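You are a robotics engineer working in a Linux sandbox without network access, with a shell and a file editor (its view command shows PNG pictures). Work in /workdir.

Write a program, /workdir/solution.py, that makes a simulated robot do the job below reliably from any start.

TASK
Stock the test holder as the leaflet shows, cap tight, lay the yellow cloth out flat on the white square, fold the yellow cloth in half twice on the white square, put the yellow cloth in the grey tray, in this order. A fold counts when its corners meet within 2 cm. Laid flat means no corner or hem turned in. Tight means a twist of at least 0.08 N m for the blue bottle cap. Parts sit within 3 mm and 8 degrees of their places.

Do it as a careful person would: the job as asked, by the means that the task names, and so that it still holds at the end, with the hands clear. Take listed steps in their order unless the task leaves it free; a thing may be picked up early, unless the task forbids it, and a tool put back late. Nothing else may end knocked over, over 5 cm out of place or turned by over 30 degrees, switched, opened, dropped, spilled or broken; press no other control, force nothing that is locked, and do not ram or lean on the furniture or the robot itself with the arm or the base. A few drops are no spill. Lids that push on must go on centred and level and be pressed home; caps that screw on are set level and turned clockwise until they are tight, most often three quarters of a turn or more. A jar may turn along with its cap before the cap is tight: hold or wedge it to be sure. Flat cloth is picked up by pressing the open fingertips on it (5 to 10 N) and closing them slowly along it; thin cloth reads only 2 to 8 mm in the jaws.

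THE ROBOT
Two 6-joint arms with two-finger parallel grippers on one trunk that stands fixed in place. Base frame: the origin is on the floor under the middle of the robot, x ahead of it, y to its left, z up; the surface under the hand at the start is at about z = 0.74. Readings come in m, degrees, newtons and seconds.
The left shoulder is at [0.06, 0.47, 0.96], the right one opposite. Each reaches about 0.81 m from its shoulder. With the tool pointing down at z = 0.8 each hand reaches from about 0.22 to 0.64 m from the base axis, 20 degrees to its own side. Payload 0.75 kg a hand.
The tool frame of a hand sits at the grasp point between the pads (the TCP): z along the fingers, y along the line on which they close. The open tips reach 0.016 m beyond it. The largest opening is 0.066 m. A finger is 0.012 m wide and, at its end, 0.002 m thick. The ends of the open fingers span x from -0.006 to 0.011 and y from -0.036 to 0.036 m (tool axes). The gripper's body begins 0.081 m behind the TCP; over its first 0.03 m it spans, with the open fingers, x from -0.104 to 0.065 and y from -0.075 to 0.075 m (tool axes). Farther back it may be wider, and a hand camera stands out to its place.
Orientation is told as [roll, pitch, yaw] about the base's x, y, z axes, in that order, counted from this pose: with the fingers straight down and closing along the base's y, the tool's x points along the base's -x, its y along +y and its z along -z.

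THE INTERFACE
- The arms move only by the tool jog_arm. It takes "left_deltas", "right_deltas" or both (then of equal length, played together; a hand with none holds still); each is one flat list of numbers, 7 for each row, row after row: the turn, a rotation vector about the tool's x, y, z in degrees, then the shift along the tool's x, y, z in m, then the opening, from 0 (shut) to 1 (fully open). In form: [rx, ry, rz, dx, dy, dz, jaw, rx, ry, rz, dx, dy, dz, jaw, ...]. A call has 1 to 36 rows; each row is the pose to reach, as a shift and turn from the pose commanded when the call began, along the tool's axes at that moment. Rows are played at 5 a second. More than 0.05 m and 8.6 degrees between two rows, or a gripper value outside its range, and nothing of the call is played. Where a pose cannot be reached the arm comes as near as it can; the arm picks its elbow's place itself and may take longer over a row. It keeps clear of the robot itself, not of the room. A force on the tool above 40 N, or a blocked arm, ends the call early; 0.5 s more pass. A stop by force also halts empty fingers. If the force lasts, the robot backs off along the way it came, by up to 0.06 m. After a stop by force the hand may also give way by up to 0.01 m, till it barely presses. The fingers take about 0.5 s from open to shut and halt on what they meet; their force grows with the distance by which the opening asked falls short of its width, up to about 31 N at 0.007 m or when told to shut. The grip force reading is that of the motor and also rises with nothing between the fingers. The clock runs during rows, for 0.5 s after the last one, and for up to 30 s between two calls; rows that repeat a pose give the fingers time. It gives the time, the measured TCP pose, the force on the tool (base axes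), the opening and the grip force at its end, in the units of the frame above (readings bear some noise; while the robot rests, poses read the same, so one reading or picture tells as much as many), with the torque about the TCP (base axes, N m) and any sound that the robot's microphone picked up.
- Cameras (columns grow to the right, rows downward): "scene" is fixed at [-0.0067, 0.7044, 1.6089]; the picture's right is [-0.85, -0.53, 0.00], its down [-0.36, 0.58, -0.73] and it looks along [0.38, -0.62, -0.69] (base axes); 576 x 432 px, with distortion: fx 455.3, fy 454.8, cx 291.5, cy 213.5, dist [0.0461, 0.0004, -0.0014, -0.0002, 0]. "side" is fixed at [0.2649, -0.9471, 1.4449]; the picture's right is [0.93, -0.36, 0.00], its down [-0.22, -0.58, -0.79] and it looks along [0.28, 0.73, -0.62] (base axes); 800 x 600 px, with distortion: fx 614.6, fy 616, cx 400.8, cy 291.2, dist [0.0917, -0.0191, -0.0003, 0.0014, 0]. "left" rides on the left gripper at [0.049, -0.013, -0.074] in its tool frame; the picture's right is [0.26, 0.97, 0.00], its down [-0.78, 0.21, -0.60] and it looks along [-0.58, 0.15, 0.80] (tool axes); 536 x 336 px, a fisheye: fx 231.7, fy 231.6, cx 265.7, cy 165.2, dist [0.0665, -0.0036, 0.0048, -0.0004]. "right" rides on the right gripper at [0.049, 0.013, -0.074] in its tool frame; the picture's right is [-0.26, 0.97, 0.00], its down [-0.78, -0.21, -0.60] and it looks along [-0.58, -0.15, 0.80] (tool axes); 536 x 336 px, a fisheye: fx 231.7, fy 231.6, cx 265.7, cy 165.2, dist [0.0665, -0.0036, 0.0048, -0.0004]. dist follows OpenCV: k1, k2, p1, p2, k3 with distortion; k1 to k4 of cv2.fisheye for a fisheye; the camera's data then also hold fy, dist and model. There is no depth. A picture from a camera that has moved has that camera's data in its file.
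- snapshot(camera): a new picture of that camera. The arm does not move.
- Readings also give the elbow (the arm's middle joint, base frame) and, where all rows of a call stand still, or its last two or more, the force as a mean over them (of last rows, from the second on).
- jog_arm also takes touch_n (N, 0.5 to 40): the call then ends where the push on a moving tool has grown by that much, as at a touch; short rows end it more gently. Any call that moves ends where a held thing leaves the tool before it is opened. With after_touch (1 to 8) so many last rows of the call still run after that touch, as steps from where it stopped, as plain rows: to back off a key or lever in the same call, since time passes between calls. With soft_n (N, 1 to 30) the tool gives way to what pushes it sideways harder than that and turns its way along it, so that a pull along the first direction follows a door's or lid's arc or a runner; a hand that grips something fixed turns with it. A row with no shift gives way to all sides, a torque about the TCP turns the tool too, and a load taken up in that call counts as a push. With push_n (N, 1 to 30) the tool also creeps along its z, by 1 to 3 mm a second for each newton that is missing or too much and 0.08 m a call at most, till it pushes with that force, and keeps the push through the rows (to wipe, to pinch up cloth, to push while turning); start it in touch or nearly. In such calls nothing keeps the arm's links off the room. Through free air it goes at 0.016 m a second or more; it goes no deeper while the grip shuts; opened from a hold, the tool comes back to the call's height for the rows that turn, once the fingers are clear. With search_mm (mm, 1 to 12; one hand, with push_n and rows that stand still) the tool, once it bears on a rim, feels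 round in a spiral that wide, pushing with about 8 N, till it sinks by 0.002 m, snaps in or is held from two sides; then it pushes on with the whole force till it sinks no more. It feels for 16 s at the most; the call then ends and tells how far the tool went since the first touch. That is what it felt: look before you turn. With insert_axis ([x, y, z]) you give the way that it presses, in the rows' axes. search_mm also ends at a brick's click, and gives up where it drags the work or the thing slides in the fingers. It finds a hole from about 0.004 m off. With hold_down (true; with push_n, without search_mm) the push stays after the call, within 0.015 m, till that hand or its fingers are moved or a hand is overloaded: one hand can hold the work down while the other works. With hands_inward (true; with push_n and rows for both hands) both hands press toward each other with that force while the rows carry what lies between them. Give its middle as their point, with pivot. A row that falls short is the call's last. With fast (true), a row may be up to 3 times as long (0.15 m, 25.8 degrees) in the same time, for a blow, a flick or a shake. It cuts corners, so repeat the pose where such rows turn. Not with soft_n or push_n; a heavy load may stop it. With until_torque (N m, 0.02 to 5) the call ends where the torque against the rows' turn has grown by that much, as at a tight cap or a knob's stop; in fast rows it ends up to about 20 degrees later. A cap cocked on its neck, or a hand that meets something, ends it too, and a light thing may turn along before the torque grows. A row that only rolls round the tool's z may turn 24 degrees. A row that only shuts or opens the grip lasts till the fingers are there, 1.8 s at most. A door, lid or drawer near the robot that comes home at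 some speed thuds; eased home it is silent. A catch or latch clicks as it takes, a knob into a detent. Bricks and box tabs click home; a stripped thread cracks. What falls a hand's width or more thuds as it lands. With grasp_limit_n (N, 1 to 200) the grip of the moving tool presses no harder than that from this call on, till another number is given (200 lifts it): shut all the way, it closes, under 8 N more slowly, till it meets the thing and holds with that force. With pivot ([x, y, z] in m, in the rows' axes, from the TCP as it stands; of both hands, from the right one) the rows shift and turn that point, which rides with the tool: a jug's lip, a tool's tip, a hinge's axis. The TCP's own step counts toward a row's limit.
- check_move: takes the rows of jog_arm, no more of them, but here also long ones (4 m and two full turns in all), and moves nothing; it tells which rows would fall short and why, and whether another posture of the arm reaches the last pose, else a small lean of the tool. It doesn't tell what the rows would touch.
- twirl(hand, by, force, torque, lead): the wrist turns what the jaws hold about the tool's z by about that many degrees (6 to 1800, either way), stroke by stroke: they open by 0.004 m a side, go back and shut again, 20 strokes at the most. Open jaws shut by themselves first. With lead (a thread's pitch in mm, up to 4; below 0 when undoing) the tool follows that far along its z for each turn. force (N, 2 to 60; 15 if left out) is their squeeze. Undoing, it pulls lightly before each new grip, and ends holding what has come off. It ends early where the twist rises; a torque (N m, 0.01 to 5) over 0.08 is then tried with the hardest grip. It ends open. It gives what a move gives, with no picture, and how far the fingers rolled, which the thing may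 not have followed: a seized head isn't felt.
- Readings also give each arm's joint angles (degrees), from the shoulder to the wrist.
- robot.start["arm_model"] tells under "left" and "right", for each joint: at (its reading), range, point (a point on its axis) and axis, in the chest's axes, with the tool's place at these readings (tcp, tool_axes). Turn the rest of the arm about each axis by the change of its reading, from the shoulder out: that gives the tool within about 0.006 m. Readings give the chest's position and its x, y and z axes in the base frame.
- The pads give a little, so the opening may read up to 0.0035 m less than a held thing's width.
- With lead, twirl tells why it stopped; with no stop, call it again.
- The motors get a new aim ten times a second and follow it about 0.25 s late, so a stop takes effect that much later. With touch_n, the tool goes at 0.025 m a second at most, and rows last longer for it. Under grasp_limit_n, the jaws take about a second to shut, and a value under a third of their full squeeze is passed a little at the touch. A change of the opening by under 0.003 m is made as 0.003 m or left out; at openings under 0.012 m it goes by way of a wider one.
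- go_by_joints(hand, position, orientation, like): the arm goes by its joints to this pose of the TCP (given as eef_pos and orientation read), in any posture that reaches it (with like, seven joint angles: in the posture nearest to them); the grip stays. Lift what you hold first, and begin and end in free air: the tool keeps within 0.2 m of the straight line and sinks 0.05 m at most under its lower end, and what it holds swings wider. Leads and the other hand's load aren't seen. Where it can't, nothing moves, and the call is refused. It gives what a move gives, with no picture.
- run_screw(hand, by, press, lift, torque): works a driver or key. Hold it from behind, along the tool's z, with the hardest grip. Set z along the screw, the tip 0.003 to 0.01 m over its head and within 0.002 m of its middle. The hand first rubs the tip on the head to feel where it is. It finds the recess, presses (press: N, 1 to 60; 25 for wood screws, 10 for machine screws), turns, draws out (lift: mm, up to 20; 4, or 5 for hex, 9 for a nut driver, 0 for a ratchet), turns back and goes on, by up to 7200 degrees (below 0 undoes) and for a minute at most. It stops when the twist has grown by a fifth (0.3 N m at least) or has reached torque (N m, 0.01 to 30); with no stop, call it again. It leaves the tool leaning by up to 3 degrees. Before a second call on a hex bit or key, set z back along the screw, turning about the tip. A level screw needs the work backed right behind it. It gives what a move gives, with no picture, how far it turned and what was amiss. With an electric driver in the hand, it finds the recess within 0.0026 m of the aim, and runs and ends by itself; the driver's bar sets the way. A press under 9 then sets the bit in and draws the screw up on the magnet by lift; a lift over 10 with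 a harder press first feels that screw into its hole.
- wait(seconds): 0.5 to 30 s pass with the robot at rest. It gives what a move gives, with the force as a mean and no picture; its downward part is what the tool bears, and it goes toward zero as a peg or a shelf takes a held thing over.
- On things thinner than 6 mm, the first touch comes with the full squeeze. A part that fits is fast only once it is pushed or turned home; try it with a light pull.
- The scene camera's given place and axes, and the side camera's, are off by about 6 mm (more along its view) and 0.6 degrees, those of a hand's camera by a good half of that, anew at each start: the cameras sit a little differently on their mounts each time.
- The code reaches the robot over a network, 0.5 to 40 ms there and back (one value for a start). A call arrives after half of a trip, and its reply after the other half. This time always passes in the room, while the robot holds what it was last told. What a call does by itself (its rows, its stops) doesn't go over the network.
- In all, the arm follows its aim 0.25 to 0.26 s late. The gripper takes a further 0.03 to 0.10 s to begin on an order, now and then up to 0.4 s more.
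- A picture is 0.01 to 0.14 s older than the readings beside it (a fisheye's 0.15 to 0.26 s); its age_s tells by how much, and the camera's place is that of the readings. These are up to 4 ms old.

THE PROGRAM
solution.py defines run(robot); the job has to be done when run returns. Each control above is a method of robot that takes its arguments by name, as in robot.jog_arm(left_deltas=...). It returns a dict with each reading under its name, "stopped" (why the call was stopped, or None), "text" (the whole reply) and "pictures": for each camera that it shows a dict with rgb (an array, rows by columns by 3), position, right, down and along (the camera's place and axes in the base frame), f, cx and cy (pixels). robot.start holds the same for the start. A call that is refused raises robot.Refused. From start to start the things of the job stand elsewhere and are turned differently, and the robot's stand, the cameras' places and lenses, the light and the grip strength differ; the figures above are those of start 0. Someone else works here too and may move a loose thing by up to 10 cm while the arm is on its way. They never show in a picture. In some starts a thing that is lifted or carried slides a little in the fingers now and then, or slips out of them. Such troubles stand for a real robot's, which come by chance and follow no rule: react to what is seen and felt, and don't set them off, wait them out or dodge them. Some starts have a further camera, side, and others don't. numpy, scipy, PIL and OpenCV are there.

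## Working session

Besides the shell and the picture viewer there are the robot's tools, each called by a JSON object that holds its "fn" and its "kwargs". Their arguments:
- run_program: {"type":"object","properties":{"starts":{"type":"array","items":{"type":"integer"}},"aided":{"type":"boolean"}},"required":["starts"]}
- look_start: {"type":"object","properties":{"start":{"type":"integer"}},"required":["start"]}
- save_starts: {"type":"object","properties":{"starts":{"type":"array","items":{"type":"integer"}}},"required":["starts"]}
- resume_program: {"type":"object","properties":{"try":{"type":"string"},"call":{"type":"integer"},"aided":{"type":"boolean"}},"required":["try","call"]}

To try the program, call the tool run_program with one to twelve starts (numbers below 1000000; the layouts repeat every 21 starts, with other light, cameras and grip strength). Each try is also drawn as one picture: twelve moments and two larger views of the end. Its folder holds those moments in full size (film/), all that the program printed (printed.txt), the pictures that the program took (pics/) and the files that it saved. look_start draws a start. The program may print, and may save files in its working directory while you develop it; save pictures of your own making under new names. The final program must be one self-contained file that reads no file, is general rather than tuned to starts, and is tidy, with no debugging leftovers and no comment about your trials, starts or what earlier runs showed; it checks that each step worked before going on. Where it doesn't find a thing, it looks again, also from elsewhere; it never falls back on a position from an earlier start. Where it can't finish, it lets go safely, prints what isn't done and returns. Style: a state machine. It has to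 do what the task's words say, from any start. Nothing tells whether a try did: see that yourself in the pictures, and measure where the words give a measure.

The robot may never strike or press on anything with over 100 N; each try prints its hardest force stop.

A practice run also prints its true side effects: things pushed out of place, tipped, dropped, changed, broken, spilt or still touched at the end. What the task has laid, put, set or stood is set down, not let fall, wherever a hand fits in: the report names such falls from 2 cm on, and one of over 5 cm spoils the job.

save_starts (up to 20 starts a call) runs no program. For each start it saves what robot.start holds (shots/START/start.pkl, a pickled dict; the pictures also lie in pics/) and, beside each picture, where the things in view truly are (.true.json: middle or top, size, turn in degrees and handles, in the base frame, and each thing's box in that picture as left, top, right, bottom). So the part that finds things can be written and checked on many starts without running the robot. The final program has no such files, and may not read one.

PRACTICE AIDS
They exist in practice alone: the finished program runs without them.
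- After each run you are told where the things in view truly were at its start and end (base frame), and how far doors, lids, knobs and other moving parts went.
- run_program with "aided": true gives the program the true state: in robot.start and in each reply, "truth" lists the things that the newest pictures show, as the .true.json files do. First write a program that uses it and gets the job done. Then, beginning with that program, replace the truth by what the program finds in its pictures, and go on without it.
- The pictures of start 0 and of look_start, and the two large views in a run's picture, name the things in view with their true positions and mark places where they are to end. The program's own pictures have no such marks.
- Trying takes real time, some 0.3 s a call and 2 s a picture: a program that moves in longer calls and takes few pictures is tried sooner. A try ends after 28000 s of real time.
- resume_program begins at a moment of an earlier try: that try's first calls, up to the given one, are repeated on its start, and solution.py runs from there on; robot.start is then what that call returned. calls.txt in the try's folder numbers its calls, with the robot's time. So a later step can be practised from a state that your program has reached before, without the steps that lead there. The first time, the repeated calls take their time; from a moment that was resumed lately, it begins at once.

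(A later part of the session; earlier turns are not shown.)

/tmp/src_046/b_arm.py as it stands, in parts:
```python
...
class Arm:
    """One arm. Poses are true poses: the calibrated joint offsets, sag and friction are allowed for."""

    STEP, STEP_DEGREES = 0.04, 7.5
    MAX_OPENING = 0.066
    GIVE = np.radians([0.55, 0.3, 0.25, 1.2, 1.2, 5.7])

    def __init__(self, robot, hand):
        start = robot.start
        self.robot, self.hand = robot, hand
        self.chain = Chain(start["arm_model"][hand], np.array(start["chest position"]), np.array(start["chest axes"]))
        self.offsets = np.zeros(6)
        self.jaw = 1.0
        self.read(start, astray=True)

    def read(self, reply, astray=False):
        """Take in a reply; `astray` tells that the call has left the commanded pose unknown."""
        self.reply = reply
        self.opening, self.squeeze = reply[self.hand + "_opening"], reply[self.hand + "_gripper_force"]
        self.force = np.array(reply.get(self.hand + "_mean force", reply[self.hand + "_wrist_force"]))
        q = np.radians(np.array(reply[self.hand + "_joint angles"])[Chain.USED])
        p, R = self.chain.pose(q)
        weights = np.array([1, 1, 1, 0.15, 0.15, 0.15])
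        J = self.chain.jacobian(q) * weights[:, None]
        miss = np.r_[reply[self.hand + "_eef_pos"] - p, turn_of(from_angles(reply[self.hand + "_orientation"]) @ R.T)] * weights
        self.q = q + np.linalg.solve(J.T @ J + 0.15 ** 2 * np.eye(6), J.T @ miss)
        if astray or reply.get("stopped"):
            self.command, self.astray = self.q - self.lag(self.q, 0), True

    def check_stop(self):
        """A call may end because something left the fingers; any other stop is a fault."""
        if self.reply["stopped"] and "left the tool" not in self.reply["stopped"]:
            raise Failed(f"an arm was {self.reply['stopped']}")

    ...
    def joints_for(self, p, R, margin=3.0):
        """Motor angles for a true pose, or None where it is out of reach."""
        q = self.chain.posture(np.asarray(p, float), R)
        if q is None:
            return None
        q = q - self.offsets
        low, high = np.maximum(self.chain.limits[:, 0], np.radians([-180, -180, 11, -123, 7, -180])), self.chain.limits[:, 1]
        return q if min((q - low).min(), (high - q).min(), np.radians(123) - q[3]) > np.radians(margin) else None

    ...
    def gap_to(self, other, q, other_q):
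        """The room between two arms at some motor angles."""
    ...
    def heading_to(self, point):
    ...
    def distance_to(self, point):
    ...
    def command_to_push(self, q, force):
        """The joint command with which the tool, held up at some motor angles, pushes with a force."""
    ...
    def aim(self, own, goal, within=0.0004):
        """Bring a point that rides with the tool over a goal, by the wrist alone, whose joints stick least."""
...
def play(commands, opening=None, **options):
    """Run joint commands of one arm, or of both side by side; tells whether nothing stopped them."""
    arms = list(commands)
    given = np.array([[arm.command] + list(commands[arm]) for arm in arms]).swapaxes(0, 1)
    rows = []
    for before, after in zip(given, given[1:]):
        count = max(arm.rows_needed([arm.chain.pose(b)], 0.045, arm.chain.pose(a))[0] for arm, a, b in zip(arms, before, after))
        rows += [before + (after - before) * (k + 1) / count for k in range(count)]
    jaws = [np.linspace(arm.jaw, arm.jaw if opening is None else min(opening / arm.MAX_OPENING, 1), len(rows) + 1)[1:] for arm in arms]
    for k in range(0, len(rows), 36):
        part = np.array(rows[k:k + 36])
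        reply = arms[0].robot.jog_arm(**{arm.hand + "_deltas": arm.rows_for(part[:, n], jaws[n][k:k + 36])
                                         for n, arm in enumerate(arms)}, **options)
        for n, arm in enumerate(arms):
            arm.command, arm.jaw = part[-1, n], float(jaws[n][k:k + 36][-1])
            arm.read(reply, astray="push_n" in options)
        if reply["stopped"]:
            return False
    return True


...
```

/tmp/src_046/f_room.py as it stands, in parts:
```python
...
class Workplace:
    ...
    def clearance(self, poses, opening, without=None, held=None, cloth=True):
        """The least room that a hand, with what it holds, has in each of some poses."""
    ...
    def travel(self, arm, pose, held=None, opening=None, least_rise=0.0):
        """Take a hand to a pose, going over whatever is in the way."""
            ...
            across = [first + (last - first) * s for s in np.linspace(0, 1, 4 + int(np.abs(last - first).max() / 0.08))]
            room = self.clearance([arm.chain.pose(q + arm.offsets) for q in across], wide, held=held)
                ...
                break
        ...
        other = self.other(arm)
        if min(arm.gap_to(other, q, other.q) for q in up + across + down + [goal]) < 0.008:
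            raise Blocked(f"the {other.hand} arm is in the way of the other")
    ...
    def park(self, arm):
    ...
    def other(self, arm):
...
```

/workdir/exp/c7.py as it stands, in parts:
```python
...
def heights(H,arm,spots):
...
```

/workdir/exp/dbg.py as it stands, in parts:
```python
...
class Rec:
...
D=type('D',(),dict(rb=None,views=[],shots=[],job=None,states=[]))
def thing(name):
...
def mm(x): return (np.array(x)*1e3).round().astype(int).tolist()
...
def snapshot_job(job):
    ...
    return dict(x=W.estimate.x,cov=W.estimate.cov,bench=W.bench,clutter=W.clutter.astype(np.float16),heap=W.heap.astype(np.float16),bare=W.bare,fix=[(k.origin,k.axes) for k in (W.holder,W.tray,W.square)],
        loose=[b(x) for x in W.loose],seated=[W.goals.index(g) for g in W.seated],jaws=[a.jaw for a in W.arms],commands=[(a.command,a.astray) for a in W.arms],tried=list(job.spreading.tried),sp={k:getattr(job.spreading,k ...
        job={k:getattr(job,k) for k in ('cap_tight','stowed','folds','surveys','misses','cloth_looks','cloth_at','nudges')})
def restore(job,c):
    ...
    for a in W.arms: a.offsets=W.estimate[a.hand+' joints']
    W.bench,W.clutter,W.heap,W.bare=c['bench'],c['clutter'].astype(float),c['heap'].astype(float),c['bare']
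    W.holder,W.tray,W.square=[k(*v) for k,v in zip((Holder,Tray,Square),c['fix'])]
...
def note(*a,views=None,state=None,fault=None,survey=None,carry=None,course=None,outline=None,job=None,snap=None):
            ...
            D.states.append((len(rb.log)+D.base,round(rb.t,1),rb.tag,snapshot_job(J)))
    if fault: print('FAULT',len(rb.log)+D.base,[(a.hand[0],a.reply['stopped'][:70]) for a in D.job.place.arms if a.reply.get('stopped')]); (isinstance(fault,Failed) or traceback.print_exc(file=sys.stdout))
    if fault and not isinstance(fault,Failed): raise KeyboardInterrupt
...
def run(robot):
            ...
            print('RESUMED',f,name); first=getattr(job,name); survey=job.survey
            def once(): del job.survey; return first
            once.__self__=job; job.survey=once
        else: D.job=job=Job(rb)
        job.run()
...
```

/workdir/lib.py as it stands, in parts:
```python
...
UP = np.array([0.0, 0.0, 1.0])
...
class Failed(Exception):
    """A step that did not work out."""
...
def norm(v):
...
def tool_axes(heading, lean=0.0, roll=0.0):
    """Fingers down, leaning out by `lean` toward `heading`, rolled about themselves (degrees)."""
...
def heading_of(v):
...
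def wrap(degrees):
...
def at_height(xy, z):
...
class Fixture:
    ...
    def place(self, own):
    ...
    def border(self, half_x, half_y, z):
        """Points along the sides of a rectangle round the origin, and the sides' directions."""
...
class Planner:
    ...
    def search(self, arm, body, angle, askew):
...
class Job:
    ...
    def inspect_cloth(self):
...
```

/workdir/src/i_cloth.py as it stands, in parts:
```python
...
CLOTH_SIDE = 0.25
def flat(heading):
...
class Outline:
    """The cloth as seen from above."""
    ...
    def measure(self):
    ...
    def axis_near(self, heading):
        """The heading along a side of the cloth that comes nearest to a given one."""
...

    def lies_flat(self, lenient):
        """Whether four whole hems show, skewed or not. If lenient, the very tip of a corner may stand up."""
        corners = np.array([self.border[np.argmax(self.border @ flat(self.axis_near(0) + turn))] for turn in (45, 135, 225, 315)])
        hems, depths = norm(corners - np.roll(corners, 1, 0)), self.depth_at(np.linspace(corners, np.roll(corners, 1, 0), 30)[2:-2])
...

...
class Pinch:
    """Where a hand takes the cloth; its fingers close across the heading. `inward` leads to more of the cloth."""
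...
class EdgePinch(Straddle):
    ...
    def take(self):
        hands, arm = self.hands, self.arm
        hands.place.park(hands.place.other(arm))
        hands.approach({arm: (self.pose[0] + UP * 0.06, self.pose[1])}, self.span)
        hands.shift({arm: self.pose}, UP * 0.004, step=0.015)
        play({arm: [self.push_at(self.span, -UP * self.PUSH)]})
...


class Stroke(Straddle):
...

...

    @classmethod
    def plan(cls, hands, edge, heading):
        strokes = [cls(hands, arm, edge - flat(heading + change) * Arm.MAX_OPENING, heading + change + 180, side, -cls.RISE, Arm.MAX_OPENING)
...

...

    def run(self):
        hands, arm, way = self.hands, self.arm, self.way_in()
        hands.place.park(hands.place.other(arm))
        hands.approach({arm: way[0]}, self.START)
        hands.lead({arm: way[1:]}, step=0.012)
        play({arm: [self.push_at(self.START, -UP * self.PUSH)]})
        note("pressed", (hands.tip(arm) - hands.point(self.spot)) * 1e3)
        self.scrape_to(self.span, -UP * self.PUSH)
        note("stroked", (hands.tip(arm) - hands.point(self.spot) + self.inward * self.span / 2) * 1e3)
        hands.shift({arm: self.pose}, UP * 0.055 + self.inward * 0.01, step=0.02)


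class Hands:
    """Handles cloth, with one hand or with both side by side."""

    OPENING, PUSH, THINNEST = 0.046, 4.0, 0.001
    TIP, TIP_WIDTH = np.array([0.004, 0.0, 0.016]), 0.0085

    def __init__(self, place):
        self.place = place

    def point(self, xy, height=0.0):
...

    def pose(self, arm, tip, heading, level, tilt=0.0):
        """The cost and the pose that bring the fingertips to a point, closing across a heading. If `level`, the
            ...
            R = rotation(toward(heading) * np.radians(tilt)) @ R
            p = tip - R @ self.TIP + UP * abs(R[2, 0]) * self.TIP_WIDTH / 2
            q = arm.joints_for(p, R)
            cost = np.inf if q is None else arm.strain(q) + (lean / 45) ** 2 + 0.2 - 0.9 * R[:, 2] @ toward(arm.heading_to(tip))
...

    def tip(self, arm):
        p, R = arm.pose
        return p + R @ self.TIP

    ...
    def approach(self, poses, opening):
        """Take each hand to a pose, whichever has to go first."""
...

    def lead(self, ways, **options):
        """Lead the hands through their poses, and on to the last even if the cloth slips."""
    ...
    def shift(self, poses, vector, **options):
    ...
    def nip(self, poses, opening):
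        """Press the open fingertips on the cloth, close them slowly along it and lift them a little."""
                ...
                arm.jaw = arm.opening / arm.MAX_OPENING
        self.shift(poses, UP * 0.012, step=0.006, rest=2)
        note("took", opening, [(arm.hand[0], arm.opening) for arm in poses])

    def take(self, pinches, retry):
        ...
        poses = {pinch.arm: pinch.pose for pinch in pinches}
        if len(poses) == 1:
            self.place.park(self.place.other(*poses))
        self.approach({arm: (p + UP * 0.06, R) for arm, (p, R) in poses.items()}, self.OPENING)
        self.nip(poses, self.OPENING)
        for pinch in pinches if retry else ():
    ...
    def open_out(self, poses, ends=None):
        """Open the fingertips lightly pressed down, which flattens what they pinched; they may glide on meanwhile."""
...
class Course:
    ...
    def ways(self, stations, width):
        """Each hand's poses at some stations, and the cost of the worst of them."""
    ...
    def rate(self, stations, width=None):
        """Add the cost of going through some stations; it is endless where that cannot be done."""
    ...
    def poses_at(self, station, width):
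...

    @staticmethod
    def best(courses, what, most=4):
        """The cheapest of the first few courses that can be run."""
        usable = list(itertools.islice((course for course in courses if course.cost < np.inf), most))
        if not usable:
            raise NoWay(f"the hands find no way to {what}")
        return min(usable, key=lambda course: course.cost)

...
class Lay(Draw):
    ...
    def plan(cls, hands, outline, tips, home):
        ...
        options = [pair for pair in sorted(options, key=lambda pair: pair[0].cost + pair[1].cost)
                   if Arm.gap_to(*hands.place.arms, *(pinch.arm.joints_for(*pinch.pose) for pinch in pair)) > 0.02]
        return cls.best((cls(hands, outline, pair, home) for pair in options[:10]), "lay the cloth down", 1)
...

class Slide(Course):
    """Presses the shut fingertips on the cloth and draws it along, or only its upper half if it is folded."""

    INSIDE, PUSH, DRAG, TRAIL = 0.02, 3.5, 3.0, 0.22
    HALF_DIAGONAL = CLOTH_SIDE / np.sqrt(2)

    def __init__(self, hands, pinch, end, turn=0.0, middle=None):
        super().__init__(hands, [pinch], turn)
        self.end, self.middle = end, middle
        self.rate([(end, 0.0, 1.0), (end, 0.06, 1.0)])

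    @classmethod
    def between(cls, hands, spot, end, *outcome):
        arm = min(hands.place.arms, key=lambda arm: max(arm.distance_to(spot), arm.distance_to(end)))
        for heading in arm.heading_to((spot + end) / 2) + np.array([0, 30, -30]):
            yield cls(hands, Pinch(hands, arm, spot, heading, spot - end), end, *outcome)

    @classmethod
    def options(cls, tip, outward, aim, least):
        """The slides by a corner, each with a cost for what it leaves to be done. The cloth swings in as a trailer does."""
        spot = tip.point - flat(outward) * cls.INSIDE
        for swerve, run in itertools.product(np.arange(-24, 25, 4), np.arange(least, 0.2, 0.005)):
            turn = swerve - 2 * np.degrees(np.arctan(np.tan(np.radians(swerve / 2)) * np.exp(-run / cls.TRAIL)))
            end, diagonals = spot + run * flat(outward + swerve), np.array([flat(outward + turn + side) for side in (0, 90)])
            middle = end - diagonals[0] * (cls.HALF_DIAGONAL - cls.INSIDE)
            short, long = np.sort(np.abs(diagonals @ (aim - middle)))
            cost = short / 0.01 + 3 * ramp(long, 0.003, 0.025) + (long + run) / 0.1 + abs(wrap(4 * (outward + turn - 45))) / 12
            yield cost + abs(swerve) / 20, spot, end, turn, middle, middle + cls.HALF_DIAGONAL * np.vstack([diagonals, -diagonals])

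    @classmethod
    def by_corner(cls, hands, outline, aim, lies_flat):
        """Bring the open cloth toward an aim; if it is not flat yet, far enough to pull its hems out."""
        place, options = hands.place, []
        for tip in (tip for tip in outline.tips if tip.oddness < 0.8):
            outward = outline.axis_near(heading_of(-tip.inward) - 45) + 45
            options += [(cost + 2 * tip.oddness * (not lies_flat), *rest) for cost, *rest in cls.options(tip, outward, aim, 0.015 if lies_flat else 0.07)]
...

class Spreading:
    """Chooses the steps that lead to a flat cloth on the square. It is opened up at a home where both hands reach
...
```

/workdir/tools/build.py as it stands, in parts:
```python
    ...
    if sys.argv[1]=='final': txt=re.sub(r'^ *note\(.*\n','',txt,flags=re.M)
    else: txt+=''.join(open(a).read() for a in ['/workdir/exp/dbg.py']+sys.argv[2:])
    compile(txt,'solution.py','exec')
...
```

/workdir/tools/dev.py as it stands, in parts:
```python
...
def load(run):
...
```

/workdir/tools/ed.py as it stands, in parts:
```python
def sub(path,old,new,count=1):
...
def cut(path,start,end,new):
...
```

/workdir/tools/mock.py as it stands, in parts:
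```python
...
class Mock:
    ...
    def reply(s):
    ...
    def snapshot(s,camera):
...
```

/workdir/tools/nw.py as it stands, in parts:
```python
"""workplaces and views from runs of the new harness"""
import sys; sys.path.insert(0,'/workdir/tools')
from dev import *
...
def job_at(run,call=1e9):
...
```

```bash
cd /workdir; for f in exp/c3.py exp/c4.py exp/c5.py; do echo "## $f"; head -c 2200 $f; done; for r in runs/03[0-6]_*; do echo $r; grep -v "^ *sits" $r/out.txt | tail -5 | cut -c1-170; done
```

```text
## exp/c3.py
def wshots(H,label):
    rb=H.place.robot; rb.tag=label
    for a in H.place.arms[:1]: rb.snapshot(camera=a.hand)
    rb.snapshot(camera='side' if 'side' in rb.start['pictures'] else 'scene')
    rb.tag=''; print('   ',label,len(rb.log),ctruth(rb))
def lay_variant(L,mode,shots=True):
    H=L.hands; s=L.side; o=H.OPENING
    H.take(L.pinches); H.lead(L.rise(),step=0.035); width=H.stretch()+0.002
    end=L.middle[0]-s*(CLOTH_SIDE/2-0.008-o); start=np.clip(end+s*0.3,0.25,0.6)
    back,h,glide=dict(v1=(0.015,0.028,0.0),v2=(0.015,0.028,0.03),v4=(0.0,0.012,0.0))[mode]
    st=[(start,0.28),(start-s*0.02,0.21),(end+s*0.05,0.06),(end,h),(end+s*back,0.003),(end+s*back,0.0)]
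    ways=L.ways([([x,L.middle[1]],z,1.0) for x,z in st],width)
    H.lead({a:w[:4] for a,w in ways.items()},step=0.028)
    if shots: wshots(H,mode+' low')
    if mode=='v4':
        play({a:[a.command]*3 for a in ways},o+0.01)
        H.lead({a:[(w[3][0]+UP*0.07,w[3][1])] for a,w in ways.items()},step=0.02)
    else:
        H.lead({a:w[4:5] for a,w in ways.items()},step=0.01)
        if shots: wshots(H,mode+' down')
        H.release({a:w[-1] for a,w in ways.items()},toward(0)*-s*glide)
    if shots: wshots(H,mode+' off')
def best_lay(H,O,home):
    best=None
    for cost,a,b in O.hems(H.left_at)[:5]:
        try: L=Lay(H,O,a,b,home)
        except Failed: continue
        if not best or cost+L.cost*0.5<best[0]: best=cost+L.cost*0.5,L
    L=best[1]; mark(H,*L.pinches); print('   lay',[(p.spot,round(p.heading)) for p in L.pinches],L.side); return L
def main(rb):
    W=session(rb); H=Hands(W); clear_all(W); H.OPENING=0.04; home=np.array([0.42,0.04])
    O=see(rb,H,np.array([0.41,0.02]))
    Slide(H,O,O.centre+[-0.05,0]).run(); O=see(rb,H,O.centre+[-0.05,0])
    Slide(H,O,O.centre+[0.02,0.07]).run(); O=see(rb,H,O.centre+[0.02,0.07])
    for mode in ('v1','v2','v4'):
        try: lay_variant(best_lay(H,O,home),mode)
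        except Failed as e: print('FAILED',e)
        O=see(rb,H,home)
## exp/c4.py
P=eval(open('/workdir/exp/par.txt').read())
def wsnap(H,arm,label,more=True):
    rb=H.place.robot; rb.tag=label; rb.snapshot(camera=arm.hand); rb.tag=''
    if more: debug(H,label)
    print('      tip',(H.tip(arm)*1e3).round(),arm.opening,arm.force.round(1))
def edge_pose(H,arm,xy,height,inward,tilt,flip=None):
    best=min(((*H.pose(arm,H.point(xy,height),inward+s,True),s) for s in ((90,-90) if flip is None else (flip,))),key=lambda o:o[0])
    (p,R),tip=best[1],H.point(xy,height); T=rotation(toward(inward-90)*np.radians(tilt))
    return (tip+T@(p-tip),T@R),best[2]
def edge_take(H,arm,edge,inward,a,b,tilt,push,side,travel):
    way=flat(inward); spot=edge+way*(b-a)/2; pose,flip=edge_pose(H,arm,spot,0.0,inward,tilt); op=a+b
    H.place.park(H.place.other(arm)); H.approach({arm:(pose[0]+UP*0.06,pose[1])},op)
    H.shift({arm:pose},UP*0.005,step=0.015); arm.aim(H.TIP,at_height(spot,0))
    q=arm.joints_for(*pose); play({arm:[arm.command_to_push(q,-UP*push)]}); wsnap(H,arm,'down',False); print('      want',spot*1e3)
    n=int(op/0.004)+1; cmds=[arm.command_to_push(arm.joints_for(pose[0]+toward(inward)*op/2*travel*min((k+2)/n,1),pose[1]),-UP*push+toward(inward)*side) for k in range(n)]
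    ok=play({arm:cmds+cmds[-1:]*1},0.0)
    while not ok:
        print('      stop',arm.reply['stopped'],arm.opening); arm.jaw=arm.opening/arm.MAX_OPENING; ok=play({arm:cmds[-1:]*(1+int(arm.opening/0.004))},0.0)
    wsnap(H,arm,'shut',False)
    return H.tip(arm)[:2],flip
def flip_fold(rb,H,O):
    arm=H.place.arms[0]; along=O.axis_near(-90); way=flat(along)
    mid=O.midway(O.centre,along+90)+flat(along+90)*P['off']; edge=mid-way*O.reach(mid,along+180); far=mid+way*O.reach(mid,along)
    here,flip=edge_take(H,arm,edge,along,P['a'],P['b'],P['tilt'],P['push'],P['side'],P['travel'])
    at=lambda s,h:edge_pose(H,arm,edge+way*s,h,along,0,flip)[0]
    L=norm(far-edge); s0=(here-edge)@way; r=L/2-P['b']+P['slack']
    arc=lambda d:at(L/2-r*np.cos(np.radians(d)),max(r*np.sin(np.radians(d)),0.004))
    H.lead({arm:[at(s0,0.012),arc(30),arc(45)]},step=0.012); wsnap(H,arm,'45')
    H.lead({arm:[arc(65),arc(90),arc(115),arc(135)]},step=0.015); wsnap(H,arm,'135')
    H.lead({arm:[at(L/2+r+P['## exp/c5.py
def cached_outline(rb,H,c):
    st=re.search(r'start(\d+)',os.getcwd()).group(1); f=f'/workdir/cal/o{st}_{round(H.place.arms[0].reply["t"])}.pkl'
    if os.path.exists(f):
        O=Outline.__new__(Outline); O.mask=pickle.load(open(f,'rb')); O.whole=True; O.measure(); return O
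    O=see(rb,H,c); pickle.dump(O.mask,open(f,'wb')); return O
def test_pinch(H,arm,edge,inward,a,b,tilt,push,side,travel,tilt2=None,stages=3,scoop=0.0,lift=0.05):
    way=flat(inward); spot=edge+way*(b-a)/2; op=a+b; tilt2=tilt if tilt2 is None else tilt2
    flip=edge_pose(H,arm,spot,0.0,inward,tilt)[1]
    def at(s):
        t=tilt+(tilt2-tilt)*s; o=op*(1-s)
        return edge_pose(H,arm,spot+way*(op/2*travel*s+scoop*min(s*10,1)),max(o/2*np.sin(np.radians(t)),0.001),inward,t,flip)[0]
    pose=at(0); H.approach({arm:(pose[0]+UP*0.06,pose[1])},op)
    H.shift({arm:pose},UP*0.005,step=0.015); arm.aim(H.TIP,at_height(spot,0))
    play({arm:[arm.command_to_push(arm.joints_for(*pose),-UP*push)]}); print('      want',spot*1e3); wsnap(H,arm,'down',False)
    cmd=lambda s:arm.command_to_push(arm.joints_for(*at(s)),-UP*push+toward(inward)*side)
    if scoop: play({arm:[cmd(s) for s in np.linspace(0.01,0.1,6)]}); wsnap(H,arm,'scoop',False)
    for k in range(stages):
        n=int(op/0.004/stages)+1; cmds=[cmd(max((k+(j+1)/n)/stages,0.1*(scoop>0))) for j in range(n)]; goal=op*(1-(k+1)/stages)
        ok=play({arm:cmds},goal)
        while not ok:
            print('      stop',arm.reply['stopped'],arm.opening); arm.jaw=arm.opening/arm.MAX_OPENING; ok=play({arm:cmds[-1:]*(1+int((arm.opening-goal)/0.004))},goal)
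        wsnap(H,arm,f'close{k}',False)
    p,R=arm.pose; H.lead({arm:[(p+UP*0.012,R),(p+UP*lift+toward(inward)*0.02,R)]},step=0.012); wsnap(H,arm,'up')
    H.lead({arm:[(p+UP*0.004-toward(inward)*0.005,R)]},step=0.02); arm.grip(0.04); H.lead({arm:[(p+UP*0.08,R)]}); H.place.park(arm)
def main(rb):
    W=session(rb); clear_all(W); H=Hands(W)
    O=cached_outline(rb,H,W.square.origin[:2]-[0.05,0])
    for arm,along,Q in zip(W.arms,(O.axis_near(-90),O.axis_near(90)),P):
        print(Q); Q=dict(Q); mid=O.midway(O.centre,0)+flat(0)*Q.pop('off'); edge=mid-flat(along)*O.reach(mid,along+180)
        runs/030_start9
    while not move(ways, **options):
              ~~~~^^^^^^^^^^^^^^^^^
  File "solution.py", line 466, in move
    raise Failed(f"the {arm.hand} hand has no straight way to {np.round(poses[-1][0], 3)}")
<run_path>.Failed: the left hand has no straight way to [ 0.391 -0.016  0.8  ]
runs/031_start9
      tip [390. -11. 741.] 0.0119 [-0.5 -2.8 12.4]
      tilt 20.42
      tip [391.  -7. 741.] 0.0044 [-0.8 -6.7 16.2]
    up 45 (0.47, 0.795, [[439, 227, 741], [443, -28, 741], [442, -25, 755], [432, 230, 742]])
      tip [391.  -4. 788.] 0.002 [-0.3  0.1 -3.7]
runs/032_start9
    180 17 (0.25, 0.776, [[408, 30, 773], [451, -34, 741], [450, -33, 742], [416, -7, 776]])
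      tip [399.  -3. 749.] 0.0017 [ 0.2 -1.1  3.5]
      tip [400.  -8. 749.] 0.0156 [-5.6  9.7  3.1]
32 312.6 area 0.29 True [0.389 0.011] 0 [133. 129. 125.] [145. 145. 143.] gaps [ 8. 22.  3.  4.] 
    true (0.29, 0.766, [[441, -48, 755], [451, -34, 741], [450, -33, 742], [429, -63, 742]])
runs/033_start9
      tip [406.  -5. 748.] 0.0241 [-5.9  9.5  2.1]
    swept 18 (0.27, 0.761, [[434, -16, 761], [451, -34, 741], [449, -36, 741], [444, -30, 754]])
      tip [404. -35. 759.] 0.0241 [-5.5  9.2  2.2]
31 311.6 area 0.28 True [0.39  0.031] 0 [135. 131. 129.] [135. 133. 129.] gaps [4. 7. 4. 7.] 
    true (0.27, 0.761, [[434, -16, 761], [451, -34, 741], [449, -36, 741], [444, -30, 754]])
runs/034_start9
    return cls.best(courses, "fold the cloth again")
           ~~~~~~~~^^^^^^^^^^^^^^^^^^^^^^^^^^^^^^^^^
  File "solution.py", line 2002, in best
    raise Failed(f"the hands find no way to {what}")
<run_path>.Failed: the hands find no way to fold the cloth again
runs/035_start9
    hang 38 (0.1, 0.914, [[458, -470, 792], [432, -457, 780], [435, -467, 784], [444, -481, 792]])
    down 40 (0.24, 0.775, [[435, -491, 757], [407, -448, 744], [410, -477, 744], [432, -502, 760]])
48 320.2 area 0.27 True [ 0.381 -0.43 ] 2 [135. 133. 129.] [127. 131. 131.] gaps [ 8. 18. 13.  3.] 
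    true (0.24, 0.77, [[434, -491, 755], [405, -447, 745], [410, -477, 744], [431, -502, 756]])
tray [ 0.36  -0.426  0.738] 6.692544609167103
runs/036_start9
     shut [-0.563 -4.453  2.601] 0.0044 5.3
    180 11 (0.27, 0.776, [[437, -11, 752], [451, -34, 741], [446, -42, 741], [426, -14, 776]])
    open 14 (0.27, 0.773, [[445, 8, 744], [451, -34, 741], [445, -41, 741], [435, -25, 772]])
28 316.0 area 0.28 True [0.39  0.029] -2 [133. 130. 131.] [133. 139. 139.] gaps [ 5.  9.  5. 10.] 
    true (0.27, 0.774, [[443, -9, 744], [451, -34, 741], [445, -41, 741], [440, -41, 753]])
```

```bash
cd /workdir; cp -r src /tmp/src_048; cat > /tmp/e49.py <<'E'
import sys; sys.path.insert(0,'/workdir/tools')
from ed import *
B,F,I='/workdir/src/b_arm.py','/workdir/src/f_room.py','/workdir/src/i_cloth.py'
sub(B,'''        self.q = q + np.linalg.solve(J.T @ J + 0.15 ** 2 * np.eye(6), J.T @ miss)
        if astray or reply.get("stopped"):''','''        self.q = q + np.linalg.solve(J.T @ J + 0.15 ** 2 * np.eye(6), J.T @ miss)
        self.stopped = reply.get("stopped") or ("held back" if self.hand + " hand out of reach" in reply.get("text", "") else None)
        if astray or self.stopped:''')
sub(B,'''        if self.reply["stopped"] and "left the tool" not in self.reply["stopped"]:
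            raise Failed(f"an arm was {self.reply['stopped']}")''','''        if self.stopped and "left the tool" not in self.stopped:
            raise Failed(f"the {self.hand} arm was {self.stopped}")''')
sub(B,'''        if reply["stopped"]:
            return False''','''        if any(arm.stopped for arm in arms):
            return False''')
E
python3 /tmp/e49.py; cat tools/ed.py; grep -n 'stopped' src/*.py | cut -c1-170; cat > /tmp/gap.py <<'E'
import sys; sys.path.insert(0,'/workdir/tools')
from nw import *
for run in sys.argv[1:]:
    J=job_at(run); W=J.place; s,log=pickle.load(open(f'/workdir/runs/{run}/log.pkl','rb')); G=[]
    for k,(n,kw,r,tag) in enumerate(log):
        if 't' in r and n!='snapshot':
            for a in W.arms:
                try: a.read(r)
                except KeyError: pass
            G.append((round(Arm.gap_to(*W.arms,*[a.q for a in W.arms])*1e3),k+1,'other arm' in r['text']))
    print(run[9:],sorted(g[:2] for g in G if not g[2])[:3],[g[:2] for g in G if g[2]][:4])
E
python3 /tmp/gap.py $(cd runs; ls -d 048_start* | grep -v "start29\|start51")
```

```text
def sub(path,old,new,count=1):
    path='/workdir/src/'+path; s=open(path).read(); assert old in s,(path,old[:60]); open(path,'w').write(s.replace(old,new,count))
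def cut(path,start,end,new):
    path='/workdir/src/'+path; s=open(path).read(); i=s.index(start); j=s.index(end,i) if end else len(s); open(path,'w').write(s[:i]+new+s[j:])
src/b_arm.py:120:        if astray or reply.get("stopped"):
src/b_arm.py:125:        if self.reply["stopped"] and "left the tool" not in self.reply["stopped"]:
src/b_arm.py:126:            raise Failed(f"an arm was {self.reply['stopped']}")
src/b_arm.py:269:    """Run joint commands of one arm, or of both side by side; tells whether nothing stopped them."""
src/b_arm.py:284:        if reply["stopped"]:
src/f_room.py:92:                raise Failed(f"the {arm.hand} arm was stopped on its way: {arm.reply['stopped']}")
src/i_cloth.py:305:            note("lead stopped", arm.reply["stopped"][8:40], [(a.opening, a.squeeze) for a in ways])
22 [(20, 570), (21, 501), (21, 502)] []
26 [(15, 133), (19, 135), (20, 134)] []
38 [(25, 212), (26, 218), (27, 213)] []
41 [(-44, 224), (-36, 223), (4, 139)] [(13, 202), (12, 203), (13, 206), (15, 209)]
47 [(8, 441), (14, 442), (21, 133)] []
59 [(-7, 324), (5, 325), (20, 326)] []
62 [(15, 209), (17, 213), (21, 426)] []
68 [(15, 275), (17, 277), (18, 276)] []
80 [(24, 132), (24, 133), (25, 352)] []
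83 [(17, 371), (19, 265), (19, 370)] []
89 [(27, 136), (28, 133), (28, 331)] []Traceback (most recent call last):
  File "/tmp/e49.py", line 4, in <module>
    sub(B,'''        self.q = q + np.linalg.solve(J.T @ J + 0.15 ** 2 * np.eye(6), J.T @ miss)
    ~~~^^^^^^^^^^^^^^^^^^^^^^^^^^^^^^^^^^^^^^^^^^^^^^^^^^^^^^^^^^^^^^^^^^^^^^^^^^^^^^^^^^^^^^^
            if astray or reply.get("stopped"):''','''        self.q = q + np.linalg.solve(J.T @ J + 0.15 ** 2 * np.eye(6), J.T @ miss)
            ^^^^^^^^^^^^^^^^^^^^^^^^^^^^^^^^^^^^^^^^^^^^^^^^^^^^^^^^^^^^^^^^^^^^^^^^^^^^^^^^^^^^^^^^^^^^^^^^^^^^^^^^^^^^^^^^^^^^^^^^^^
            self.stopped = reply.get("stopped") or ("held back" if self.hand + " hand out of reach" in reply.get("text", "") else None)
            ^^^^^^^^^^^^^^^^^^^^^^^^^^^^^^^^^^^^^^^^^^^^^^^^^^^^^^^^^^^^^^^^^^^^^^^^^^^^^^^^^^^^^^^^^^^^^^^^^^^^^^^^^^^^^^^^^^^^^^^^^^^
            if astray or self.stopped:''')
            ^^^^^^^^^^^^^^^^^^^^^^^^^^^^^^
  File "/workdir/tools/ed.py", line 2, in sub
    path='/workdir/src/'+path; s=open(path).read(); assert old in s,(path,old[:60]); open(path,'w').write(s.replace(old,new,count))
                                 ~~~~^^^^^^
FileNotFoundError: [Errno 2] No such file or directory: '/workdir/src//workdir/src/b_arm.py'
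```

```bash
cd /workdir; python3 - <<'E'
import pickle,glob,numpy as np
for f in sorted(glob.glob('/workdir/runs/048_start*/log.pkl')):
    s,log=pickle.load(open(f,'rb')); R=[(r['right_joint angles'][0],k+1,'body' in r['text']) for k,(n,kw,r,tag) in enumerate(log) if 'right_joint angles' in r]; L=[r['left_joint angles'][0] for n,kw,r,tag in log if 'left_joint angles' in r]
    print(f[18:25],sorted(R)[-2:],max(L),[x for x in R if x[2]])
E
python3 tools/calls.py 048_start38 129-138 | cut -c1-200
```

```text
start22 [(59.1, 374, False), (59.1, 375, False)] 69.3 []
start26 [(75.2, 294, False), (75.2, 295, False)] 72.0 []
start29 [(54.1, 250, False), (54.1, 251, False)] 56.5 []
start38 [(76.8, 135, False), (77.0, 130, False)] 72.7 [(76.8, 134, True)]
start41 [(74.0, 171, False), (74.0, 172, False)] 73.9 []
start47 [(75.2, 202, False), (75.2, 203, False)] 68.0 []
start59 [(61.5, 255, False), (61.5, 256, False)] 68.8 []
start62 [(75.5, 138, False), (75.6, 141, False)] 73.3 []
start68 [(76.6, 137, False), (76.6, 138, False)] 71.5 []
start80 [(67.7, 129, False), (67.8, 130, False)] 72.9 []
start83 [(76.6, 408, False), (76.9, 403, False)] 73.4 []
start89 [(76.5, 298, False), (76.6, 293, False)] 71.6 []
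129 jog 202.1  |l n14 dz256 j46 p[499,116,820] F[-8.1,7.1,1.0] o47.1 g0 
130 jog 205.7  |r n15 dz321 j46 p[266,125,816] F[-2.7,-12.9,1.0] o47.3 g0 
131 jog 207.6  |l n4 dz56 j46 p[501,115,766] F[-5.9,6.0,2.3] o47.1 g0 |r n4 dz54 j46 p[269,125,760] F[-3.0,-9.0,3.3] o44.5 g0 
132 jog 209.0  |l n1 dz13 j46 p[500,114,762] F[0.4,-1.7,8.7] o44.3 g1 |r n1 dz13 j46 p[269,126,760] F[-1.3,-2.5,9.7] o44.3 g0 
133 jog 212.1  |l n12 dz0 j0 p[499,112,763] F[3.2,-3.1,2.4] o25.3 g0 |r n12 dz0 j0 p[269,125,761] F[-3.3,-11.3,1.0] o27.9 g0 in row 5 (right hand): the held thing left the tool; the comma
134 jog 213.3  |l n7 dz16 j0 p[499,114,762] F[-0.8,-0.3,10.3] o22.0 g0 |r n7 dz21 j0 p[270,125,760] F[-0.9,-4.7,7.0] o22.6 g2 
135 jog 214.9  |l n5 dz-37 j0 p[498,115,771] F[0.6,-1.2,-4.8] o1.9 g20 |r n5 dz-37 j0 p[270,128,776] F[4.1,14.1,-4.9] o2.1 g20 
136 jog 218.8  |l n16 dz-243 j0 p[423,139,1010] F[6.9,-5.1,2.0] o1.7 g20 |r n16 dz-191 j0 p[425,-85,1010] F[0.1,1.9,-4.2] o1.9 g21 
137 jog 219.5  |l n1 dz-0 j0 p[419,142,1008] F[6.9,-8.4,1.2] o1.7 g20 |r n1 dz-0 j0 p[423,-86,1014] F[6.6,9.6,1.8] o1.9 g20 
138 jog 224.6  |l n21 dz193 j0 p[332,146,793] F[0.8,-2.4,2.3] o1.7 g20 |r n21 dz203 j0 p[326,-80,794] F[1.6,2.0,2.1] o1.9 g20 
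```

```bash
cd /workdir; cat > /tmp/e49.py <<'E'
import sys; sys.path.insert(0,'/workdir/tools')
from ed import *
B,F,I='b_arm.py','f_room.py','i_cloth.py'
sub(B,'''        if astray or reply.get("stopped"):''','''        self.stopped = reply.get("stopped") or ("held back" if self.hand + " hand out of reach" in reply.get("text", "") else None)
        if astray or self.stopped:''')
sub(B,'''        if self.reply["stopped"] and "left the tool" not in self.reply["stopped"]:
            raise Failed(f"an arm was {self.reply['stopped']}")''','''        if self.stopped and "left the tool" not in self.stopped:
            raise Failed(f"the {self.hand} arm was {self.stopped}")''')
sub(B,'''        if reply["stopped"]:
            return False''','''        if any(arm.stopped for arm in arms):
            return False''')
sub(B,'''        low, high = np.maximum(self.chain.limits[:, 0], np.radians([-180, -180, 11, -123, 7, -180])), self.chain.limits[:, 1]
        return q if min((q - low).min(), (high - q).min(), np.radians(123) - q[3]) > np.radians(margin) else None''',
'''        low, high = np.maximum(self.chain.limits[:, 0], self.LEAST), np.minimum(self.chain.limits[:, 1], self.MOST)
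        return q if min((q - low).min(), (high - q).min()) > np.radians(margin) else None''')
sub(B,'''    GIVE = np.radians([0.55, 0.3, 0.25, 1.2, 1.2, 5.7])
''','''    GIVE = np.radians([0.55, 0.3, 0.25, 1.2, 1.2, 5.7])
    LEAST, MOST = np.radians([[-180, -180, 11, -123, 7, -180], [78, 180, 180, 123, 180, 180]])
''')
sub(B,'''        self.offsets = np.zeros(6)
''','''        self.offsets, self.touches = np.zeros(6), []
''')
sub(F,'''for q in up + across + down + [goal]) < 0.008:''','''for q in up + across + down + [goal]) < min(0.015, arm.gap_to(other, arm.q, other.q) - 0.004):''')
sub(F,'''was stopped on its way: {arm.reply['stopped']}")''','''was {arm.stopped}")''')
sub(I,'''arm.reply["stopped"][8:40]''','''arm.stopped''')
sub(I,'''pinch.pose) for pinch in pair)) > 0.02]''','''pinch.pose) for pinch in pair)) > 0.028]''')
# the height at which each hand meets the bench
sub(I,'''            p = tip - R @ self.TIP + UP * abs(R[2, 0]) * self.TIP_WIDTH / 2
''','''            p = tip - R @ self.TIP + UP * (abs(R[2, 0]) * self.TIP_WIDTH / 2 + self.floor(arm))
''')
sub(I,'''    def tip(self, arm):
''','''    @staticmethod
    def floor(arm):
        """How much higher than reckoned a hand meets the bench, going by its last pinches of a single layer."""
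        return np.median(arm.touches[-3:]) if arm.touches else 0.0

    def tip(self, arm):
''')
sub(I,'''        self.shift(poses, UP * 0.012, step=0.006, rest=2)
''','''        heights = {arm: self.tip(arm)[2] - abs(R[2, 0]) * self.TIP_WIDTH / 2 - self.place.bench for arm, (_, R) in poses.items()}
        self.shift(poses, UP * 0.012, step=0.006, rest=2)
        for arm, height in heights.items():
            if arm.opening < self.SINGLE:
                arm.touches.append(np.clip(height - 0.002, -0.012, 0.004))
''')
sub(I,"OPENING, PUSH, THINNEST = 0.046, 4.0, 0.001","OPENING, PUSH, THINNEST, SINGLE = 0.046, 4.0, 0.001, 0.0027")
cut(I,'class Slide(Course):','''    @classmethod
    def options(''','''class Slide(Course):
    """Presses the shut fingertips on the cloth and draws it along, or only its upper half if it is folded."""

    INSIDE, PUSH, DRAG, TRAIL = 0.02, 3.5, 3.0, 0.22
    HALF_DIAGONAL = CLOTH_SIDE / np.sqrt(2)

    def __init__(self, hands, pinches, end, turn=0.0, middle=None):
        super().__init__(hands, pinches, turn)
        self.end, self.middle = end, middle
        self.rate([(end, 0.0, 1.0), (end, 0.06, 1.0)])

    @classmethod
    def between(cls, hands, spot, end, *outcome):
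        arm = min(hands.place.arms, key=lambda arm: max(arm.distance_to(spot), arm.distance_to(end)))
        for heading in arm.heading_to((spot + end) / 2) + np.array([0, 30, -30]):
            yield cls(hands, [Pinch(hands, arm, spot, heading, spot - end)], end, *outcome)

    @classmethod
    def by_far_hem(cls, hands, outline, aim):
        """Both hands draw the cloth away from the robot, which unrolls a near hem that is turned under."""
        ahead = outline.axis_near(0)
        corners = [outline.corner(ahead + side) for side in (45, -45)]
        spots = [corner - flat(ahead + side) * cls.INSIDE for corner, side in zip(corners, (45, -45))]
        here, turn = np.mean(spots, 0), wrap(90 - heading_of(corners[0] - corners[1]))
        behind = np.array([cls.HALF_DIAGONAL - cls.INSIDE, 0.0]) / np.sqrt(2)

        def courses():
            for run, share in itertools.product((0.075, 0.06, 0.045), (1.0, 0.5, 0.0)):
                end = np.array([here[0] + run, here[1] + np.clip(aim[1] - here[1], -0.4 * run, 0.4 * run) * share])
                pinches = [Pinch(hands, arm, spot, arm.heading_to((spot + end - here / 2) / 1.5), here - end) for arm, spot in zip(hands.place.arms, spots)]
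                yield cls(hands, pinches, end, turn, end - behind)

        return cls.best(courses(), "draw the cloth out", 1)

''')
sub(I,"arm.heading_to((spot + end - here / 2) / 1.5)","arm.heading_to(spot + (end - here) / 2)")
cut(I,'''    def run(self):
        hands, pinch = self.hands, self.pinches[0]
        arm, force, beyond''','class Spreading','''    def run(self):
        hands, inward = self.hands, self.pinches[0].inward
        poses, goals = {pinch.arm: pinch.pose for pinch in self.pinches}, self.poses_at((self.end, 0.0, 1.0), self.width)
        hands.hover(poses, 0.004)
        hands.shift(poses, UP * 0.003, step=0.015)
        play({arm: [arm.command_to_push(arm.joints_for(*pose, margin=-9.0), -UP * self.PUSH)] for arm, pose in poses.items()})
        note("pressed", *[(hands.tip(pinch.arm) - hands.point(pinch.spot)) * 1e3 for pinch in self.pinches])
        aims = dict(goals)
        for _ in range(4):
            hands.shift(aims, 0.0, step=0.01, force=-UP * self.PUSH - inward * self.DRAG)
            shorts = {arm: at_height((p - arm.pose[0])[:2], 0.0) for arm, (p, _) in goals.items()}
            note("short", *[short * 1e3 for short in shorts.values()])
            if max(-short @ inward for short in shorts.values()) < 0.003 * len(poses):
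                break
            aims = {arm: (p + shorts[arm], R) for arm, (p, R) in aims.items()}
        hands.lead(self.ways([(self.end, 0.02, 1.0), (self.end, 0.06, 1.0)], self.width)[0], step=0.025)


''')
sub(I,'''        if len(poses) == 1:
            self.place.park(self.place.other(*poses))
        self.approach({arm: (p + UP * 0.06, R) for arm, (p, R) in poses.items()}, self.OPENING)
''','''        self.hover(poses, self.OPENING)
''')
sub(I,'''    def lead(self, ways, **options):''','''    def hover(self, poses, opening):
        """Take the hands over their poses; a hand that has none keeps away."""
        if len(poses) == 1:
            self.place.park(self.place.other(*poses))
        self.approach({arm: (p + UP * 0.06, R) for arm, (p, R) in poses.items()}, opening)

    def lead(self, ways, **options):''')
sub(I,'''        hands.place.park(hands.place.other(arm))
        hands.approach({arm: (self.pose[0] + UP * 0.06, self.pose[1])}, self.span)
''','''        hands.hover({arm: self.pose}, self.span)
''')
sub(I,'''    def lies_flat(self, lenient):''','''    def corner(self, heading):
        return self.border[np.argmax(self.border @ flat(heading))]

    def lies_flat(self, lenient):''')
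sub(I,"np.array([self.border[np.argmax(self.border @ flat(self.axis_near(0) + turn))] for turn in (45, 135, 225, 315)])","np.array([self.corner(self.axis_near(0) + turn) for turn in (45, 135, 225, 315)])")
E
python3 /tmp/e49.py; python3 - <<'E'
s=open('/workdir/exp/dbg.py').read()
s=s.replace("[(a.hand[0],a.reply['stopped'][:70]) for a in D.job.place.arms if a.reply.get('stopped')]","[(a.hand[0],a.stopped[:70]) for a in D.job.place.arms if a.stopped]")
s=s.replace("jaws=[a.jaw for a in W.arms],","jaws=[a.jaw for a in W.arms],touches=[list(a.touches) for a in W.arms],")
s=s.replace("    W.bench,W.clutter,W.heap,W.bare=c","    for a,t in zip(W.arms,c.get('touches',[[],[]])): a.touches=list(t)\n    W.bench,W.clutter,W.heap,W.bare=c")
s=s.replace("def once(): del job.survey; return first","def once():\n                del job.survey\n                return EXP(job) if 'EXP' in globals() else first")
open('/workdir/exp/dbg.py','w').write(s)
E
cat > exp/y0.py <<'E'

# ---- resumed experiments
ST=int(re.search(r'start(\d+)',os.getcwd()).group(1)) if 'start' in os.getcwd() else 0; T0=time.time()
def minutes(): return (time.time()-T0)/60
ref=dict(o=np.zeros(2),w=flat(0))
def rel(label,arms):
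    origin,way=ref['o'],ref['w']; rb=D.rb; t=rb.tag; rb.tag='snap '+label
    for a in arms[::-1]: rb.snapshot(camera=a.hand)
    rb.tag=t; c=thing('yellow cloth'); H=D.job.hands
    if not c: print('    ',label,'no truth'); return
    C=np.array(c['own_corners']); n=np.array([-way[1],way[0]]); f=lambda X:str(mm([(X[:2]-origin)@way,(X[:2]-origin)@n,X[2]-.74])).replace(' ','')
    print('    ',label,len(rb.log),'tip',f(H.tip(arms[0])),round(arms[0].opening*1e3,1),'open',c['lies_open'],'top',mm(c['top_z']-.74),*[f(x) for x in C],'max',mm(max(norm(x-y) for x in C for y in C)))
def look(J):
    J.inspect_cloth(); return J.outline
def cached(J):
    f=f'/workdir/cal/o{ST}_{D.base}.pkl'; J.place.heap[:]=0
    if os.path.exists(f):
        O=J.outline=Outline.__new__(Outline); O.mask=pickle.load(open(f,'rb')); O.whole=True; O.measure(); return O
    O=look(J); pickle.dump(O.mask,open(f,'wb')); return O
def watch(hands,arm,target,heads=(-55,-70,-90)):
    W=hands.place
    for d in (0.2,0.24,0.28,0.32,0.36,0.4):
        for h in heads:
            p=hands.point(target+flat(h)*d,0.085); R=tool_axes(h+180,12)
            if arm.joints_for(p,R) is not None and W.clearance([(p,R)],0.066,cloth=False)[0]>0.012:
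                with contextlib.suppress(Failed): W.travel(arm,(p,R),opening=0.066); return
E
cat > exp/y1.py <<'E'
def EXP(J):
    H=J.hands; W=J.place; O=cached(J)
    if O.share>0.7:
        C=Slide.by_far_hem(H,O,J.spreading.aim); note(course=C); C.run(); J.cloth_at=C.middle; look(J)
    else:
        arm=W.arms[0]; along=O.axis_near(0); ref.update(o=O.centre,w=flat(along))
        for push,off in ((8,0.0),(16,0.0)):
            Hands.PUSH=push; P=min((Pinch(H,arm,O.centre+flat(along)*off,along+f,flat(0)) for f in (0,180)),key=lambda p:p.cost); poses={arm:P.pose}
            H.hover(poses,H.OPENING); watch(H,W.arms[1],O.centre,(0,-20,-40,-55,-70,-90)); H.nip(poses,H.OPENING); H.shift(poses,UP*0.06,step=0.015); rel(f'up{push}',W.arms); H.shift(poses,UP*0.005,step=0.015); H.open_out(poses); rel('left',W.arms)
    print('MIN',minutes(),time.time())
E
echo "" > exp/stop.txt; python3 tools/build.py dev exp/y0.py exp/y1.py; python3 - <<'E'
import pickle
for r in (26,59,38,62,47,68,22,80,83,89):
    print(r,[(x[0],x[2][0]) for x in pickle.load(open(f'/workdir/runs/048_start{r}/states.pkl','rb'))[1] if x[2][0]=='i'])
E
head -3 runs/048_start26/calls.txt
```

```text
26 [(59, 'i'), (83, 'i'), (112, 'i'), (149, 'i'), (179, 'i'), (210, 'i'), (243, 'i'), (272, 'i'), (305, 'i'), (345, 'i'), (378, 'i'), (415, 'i')]
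59 [(59, 'i'), (83, 'i'), (113, 'i'), (145, 'i'), (168, 'i'), (194, 'i'), (229, 'i'), (265, 'i'), (278, 'i'), (302, 'i'), (335, 'i'), (366, 'i'), (394, 'i'), (415, 'i'), (433, 'i')]
38 [(59, 'i'), (83, 'i'), (112, 'i'), (144, 'i'), (178, 'i'), (198, 'i'), (223, 'i'), (260, 'i'), (303, 'i'), (333, 'i'), (367, 'i'), (408, 'i'), (441, 'i')]
62 [(60, 'i'), (84, 'i'), (113, 'i'), (153, 'i'), (186, 'i'), (223, 'i'), (256, 'i'), (289, 'i'), (321, 'i'), (346, 'i'), (372, 'i'), (407, 'i'), (435, 'i'), (467, 'i')]
47 [(59, 'i'), (84, 'i'), (115, 'i'), (149, 'i'), (183, 'i'), (215, 'i'), (246, 'i'), (267, 'i'), (289, 'i'), (324, 'i'), (343, 'i'), (374, 'i'), (398, 'i'), (422, 'i'), (449, 'i')]
68 [(59, 'i'), (83, 'i'), (117, 'i'), (153, 'i'), (189, 'i'), (220, 'i'), (256, 'i'), (291, 'i'), (323, 'i'), (345, 'i'), (374, 'i'), (404, 'i'), (439, 'i')]
22 [(390, 'i'), (415, 'i'), (445, 'i'), (485, 'i'), (515, 'i'), (547, 'i'), (579, 'i'), (610, 'i')]
80 [(58, 'i'), (82, 'i'), (110, 'i'), (147, 'i'), (179, 'i'), (203, 'i'), (227, 'i'), (253, 'i'), (288, 'i'), (307, 'i'), (331, 'i'), (364, 'i'), (398, 'i'), (430, 'i'), (461, 'i')]
83 [(59, 'i'), (83, 'i'), (113, 'i'), (150, 'i'), (180, 'i'), (214, 'i'), (247, 'i'), (281, 'i'), (313, 'i'), (345, 'i'), (389, 'i'), (418, 'i')]
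89 [(58, 'i'), (82, 'i'), (113, 'i'), (147, 'i'), (180, 'i'), (216, 'i'), (241, 'i'), (273, 'i'), (308, 'i'), (345, 'i'), (380, 'i'), (413, 'i')]
1 1.6 s go_by_joints
2 3.2 s go_by_joints
3 4.3 s wait
```

{"fn": "resume_program", "kwargs": {"try": "048_start26", "call": 149, "aided": true}}

```text
start 26: the program ran to its end; ended at 289 s after 33 calls; force stops 0; side effects: none; picture: runs/049_start26/film.png
truly, at the start (base frame, m): cleaner bottle middle [0.637, -0.376, 0.776], turned -72.0 degrees; black loupe middle [0.616, -0.499, 0.755], turned 135.0 degrees; orange brush middle [0.564, -0.127, 0.745], turned -179.0 degrees; green test cell middle [0.54, -0.357, 0.765], turned 7.0 degrees; green test cell middle [0.657, -0.323, 0.765], turned 22.0 degrees; green test cell middle [0.514, -0.209, 0.765], turned 102.0 degrees; blue bottle cap middle [0.66, -0.197, 0.747], turned -155.0 degrees; yellow cloth middle [0.39, -0.141, 0.76], its own corners [[0.358, -0.048, 0.741], [0.304, -0.153, 0.748], [0.351, -0.224, 0.741], [0.462, -0.125, 0.741]], 32% lying open; white square top [0.435, 0.09, 0.74], turned -90.0 degrees; grey tray top [0.355, -0.458, 0.743], turned -93.0 degrees; grey tray middle [0.355, -0.458, 0.751], turned -93.0 degrees; silver power switch middle [0.305, -0.586, 0.757], turned -90.0 degrees; green safe speaker middle [0.347, -0.586, 0.756], turned -90.0 degrees; silver power switch middle [0.305, -0.622, 0.757], turned -90.0 degrees; green safe speaker middle [0.347, -0.622, 0.756], turned -90.0 degrees; white parts board middle [0.325, -0.64, 0.747], turned -90.0 degrees
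truly, at the end (base frame, m): cleaner bottle middle [0.637, -0.376, 0.776], turned -72.0 degrees; black loupe middle [0.616, -0.499, 0.755], turned 135.0 degrees; orange brush middle [0.558, -0.127, 0.745], turned 1.0 degrees; green test cell middle [0.54, -0.357, 0.765], turned 7.0 degrees; green test cell middle [0.657, -0.323, 0.765], turned 22.0 degrees; green test cell middle [0.514, -0.209, 0.765], turned 102.0 degrees; blue bottle cap middle [0.66, -0.197, 0.747], turned -155.0 degrees; yellow cloth middle [0.457, 0.053, 0.742], its own corners [[0.575, 0.183, 0.752], [0.328, 0.174, 0.743], [0.336, -0.082, 0.741], [0.588, -0.056, 0.741]], 96% lying open; white square top [0.435, 0.09, 0.74], turned -90.0 degrees; grey tray top [0.355, -0.458, 0.743], turned -93.0 degrees; blue t-shirt middle [0.505, 0.417, 0.757], its own corners (two of the hem, then the upper outer ends) [[0.35, 0.239, 0.767], [0.602, 0.361, 0.796], [0.644, 0.41, 0.799], [0.304, 0.541, 0.744]], the middle of its top edge [0.587, 0.537, 0.757], 30% lying open; grey tray middle [0.355, -0.458, 0.751], turned -93.0 degrees
```

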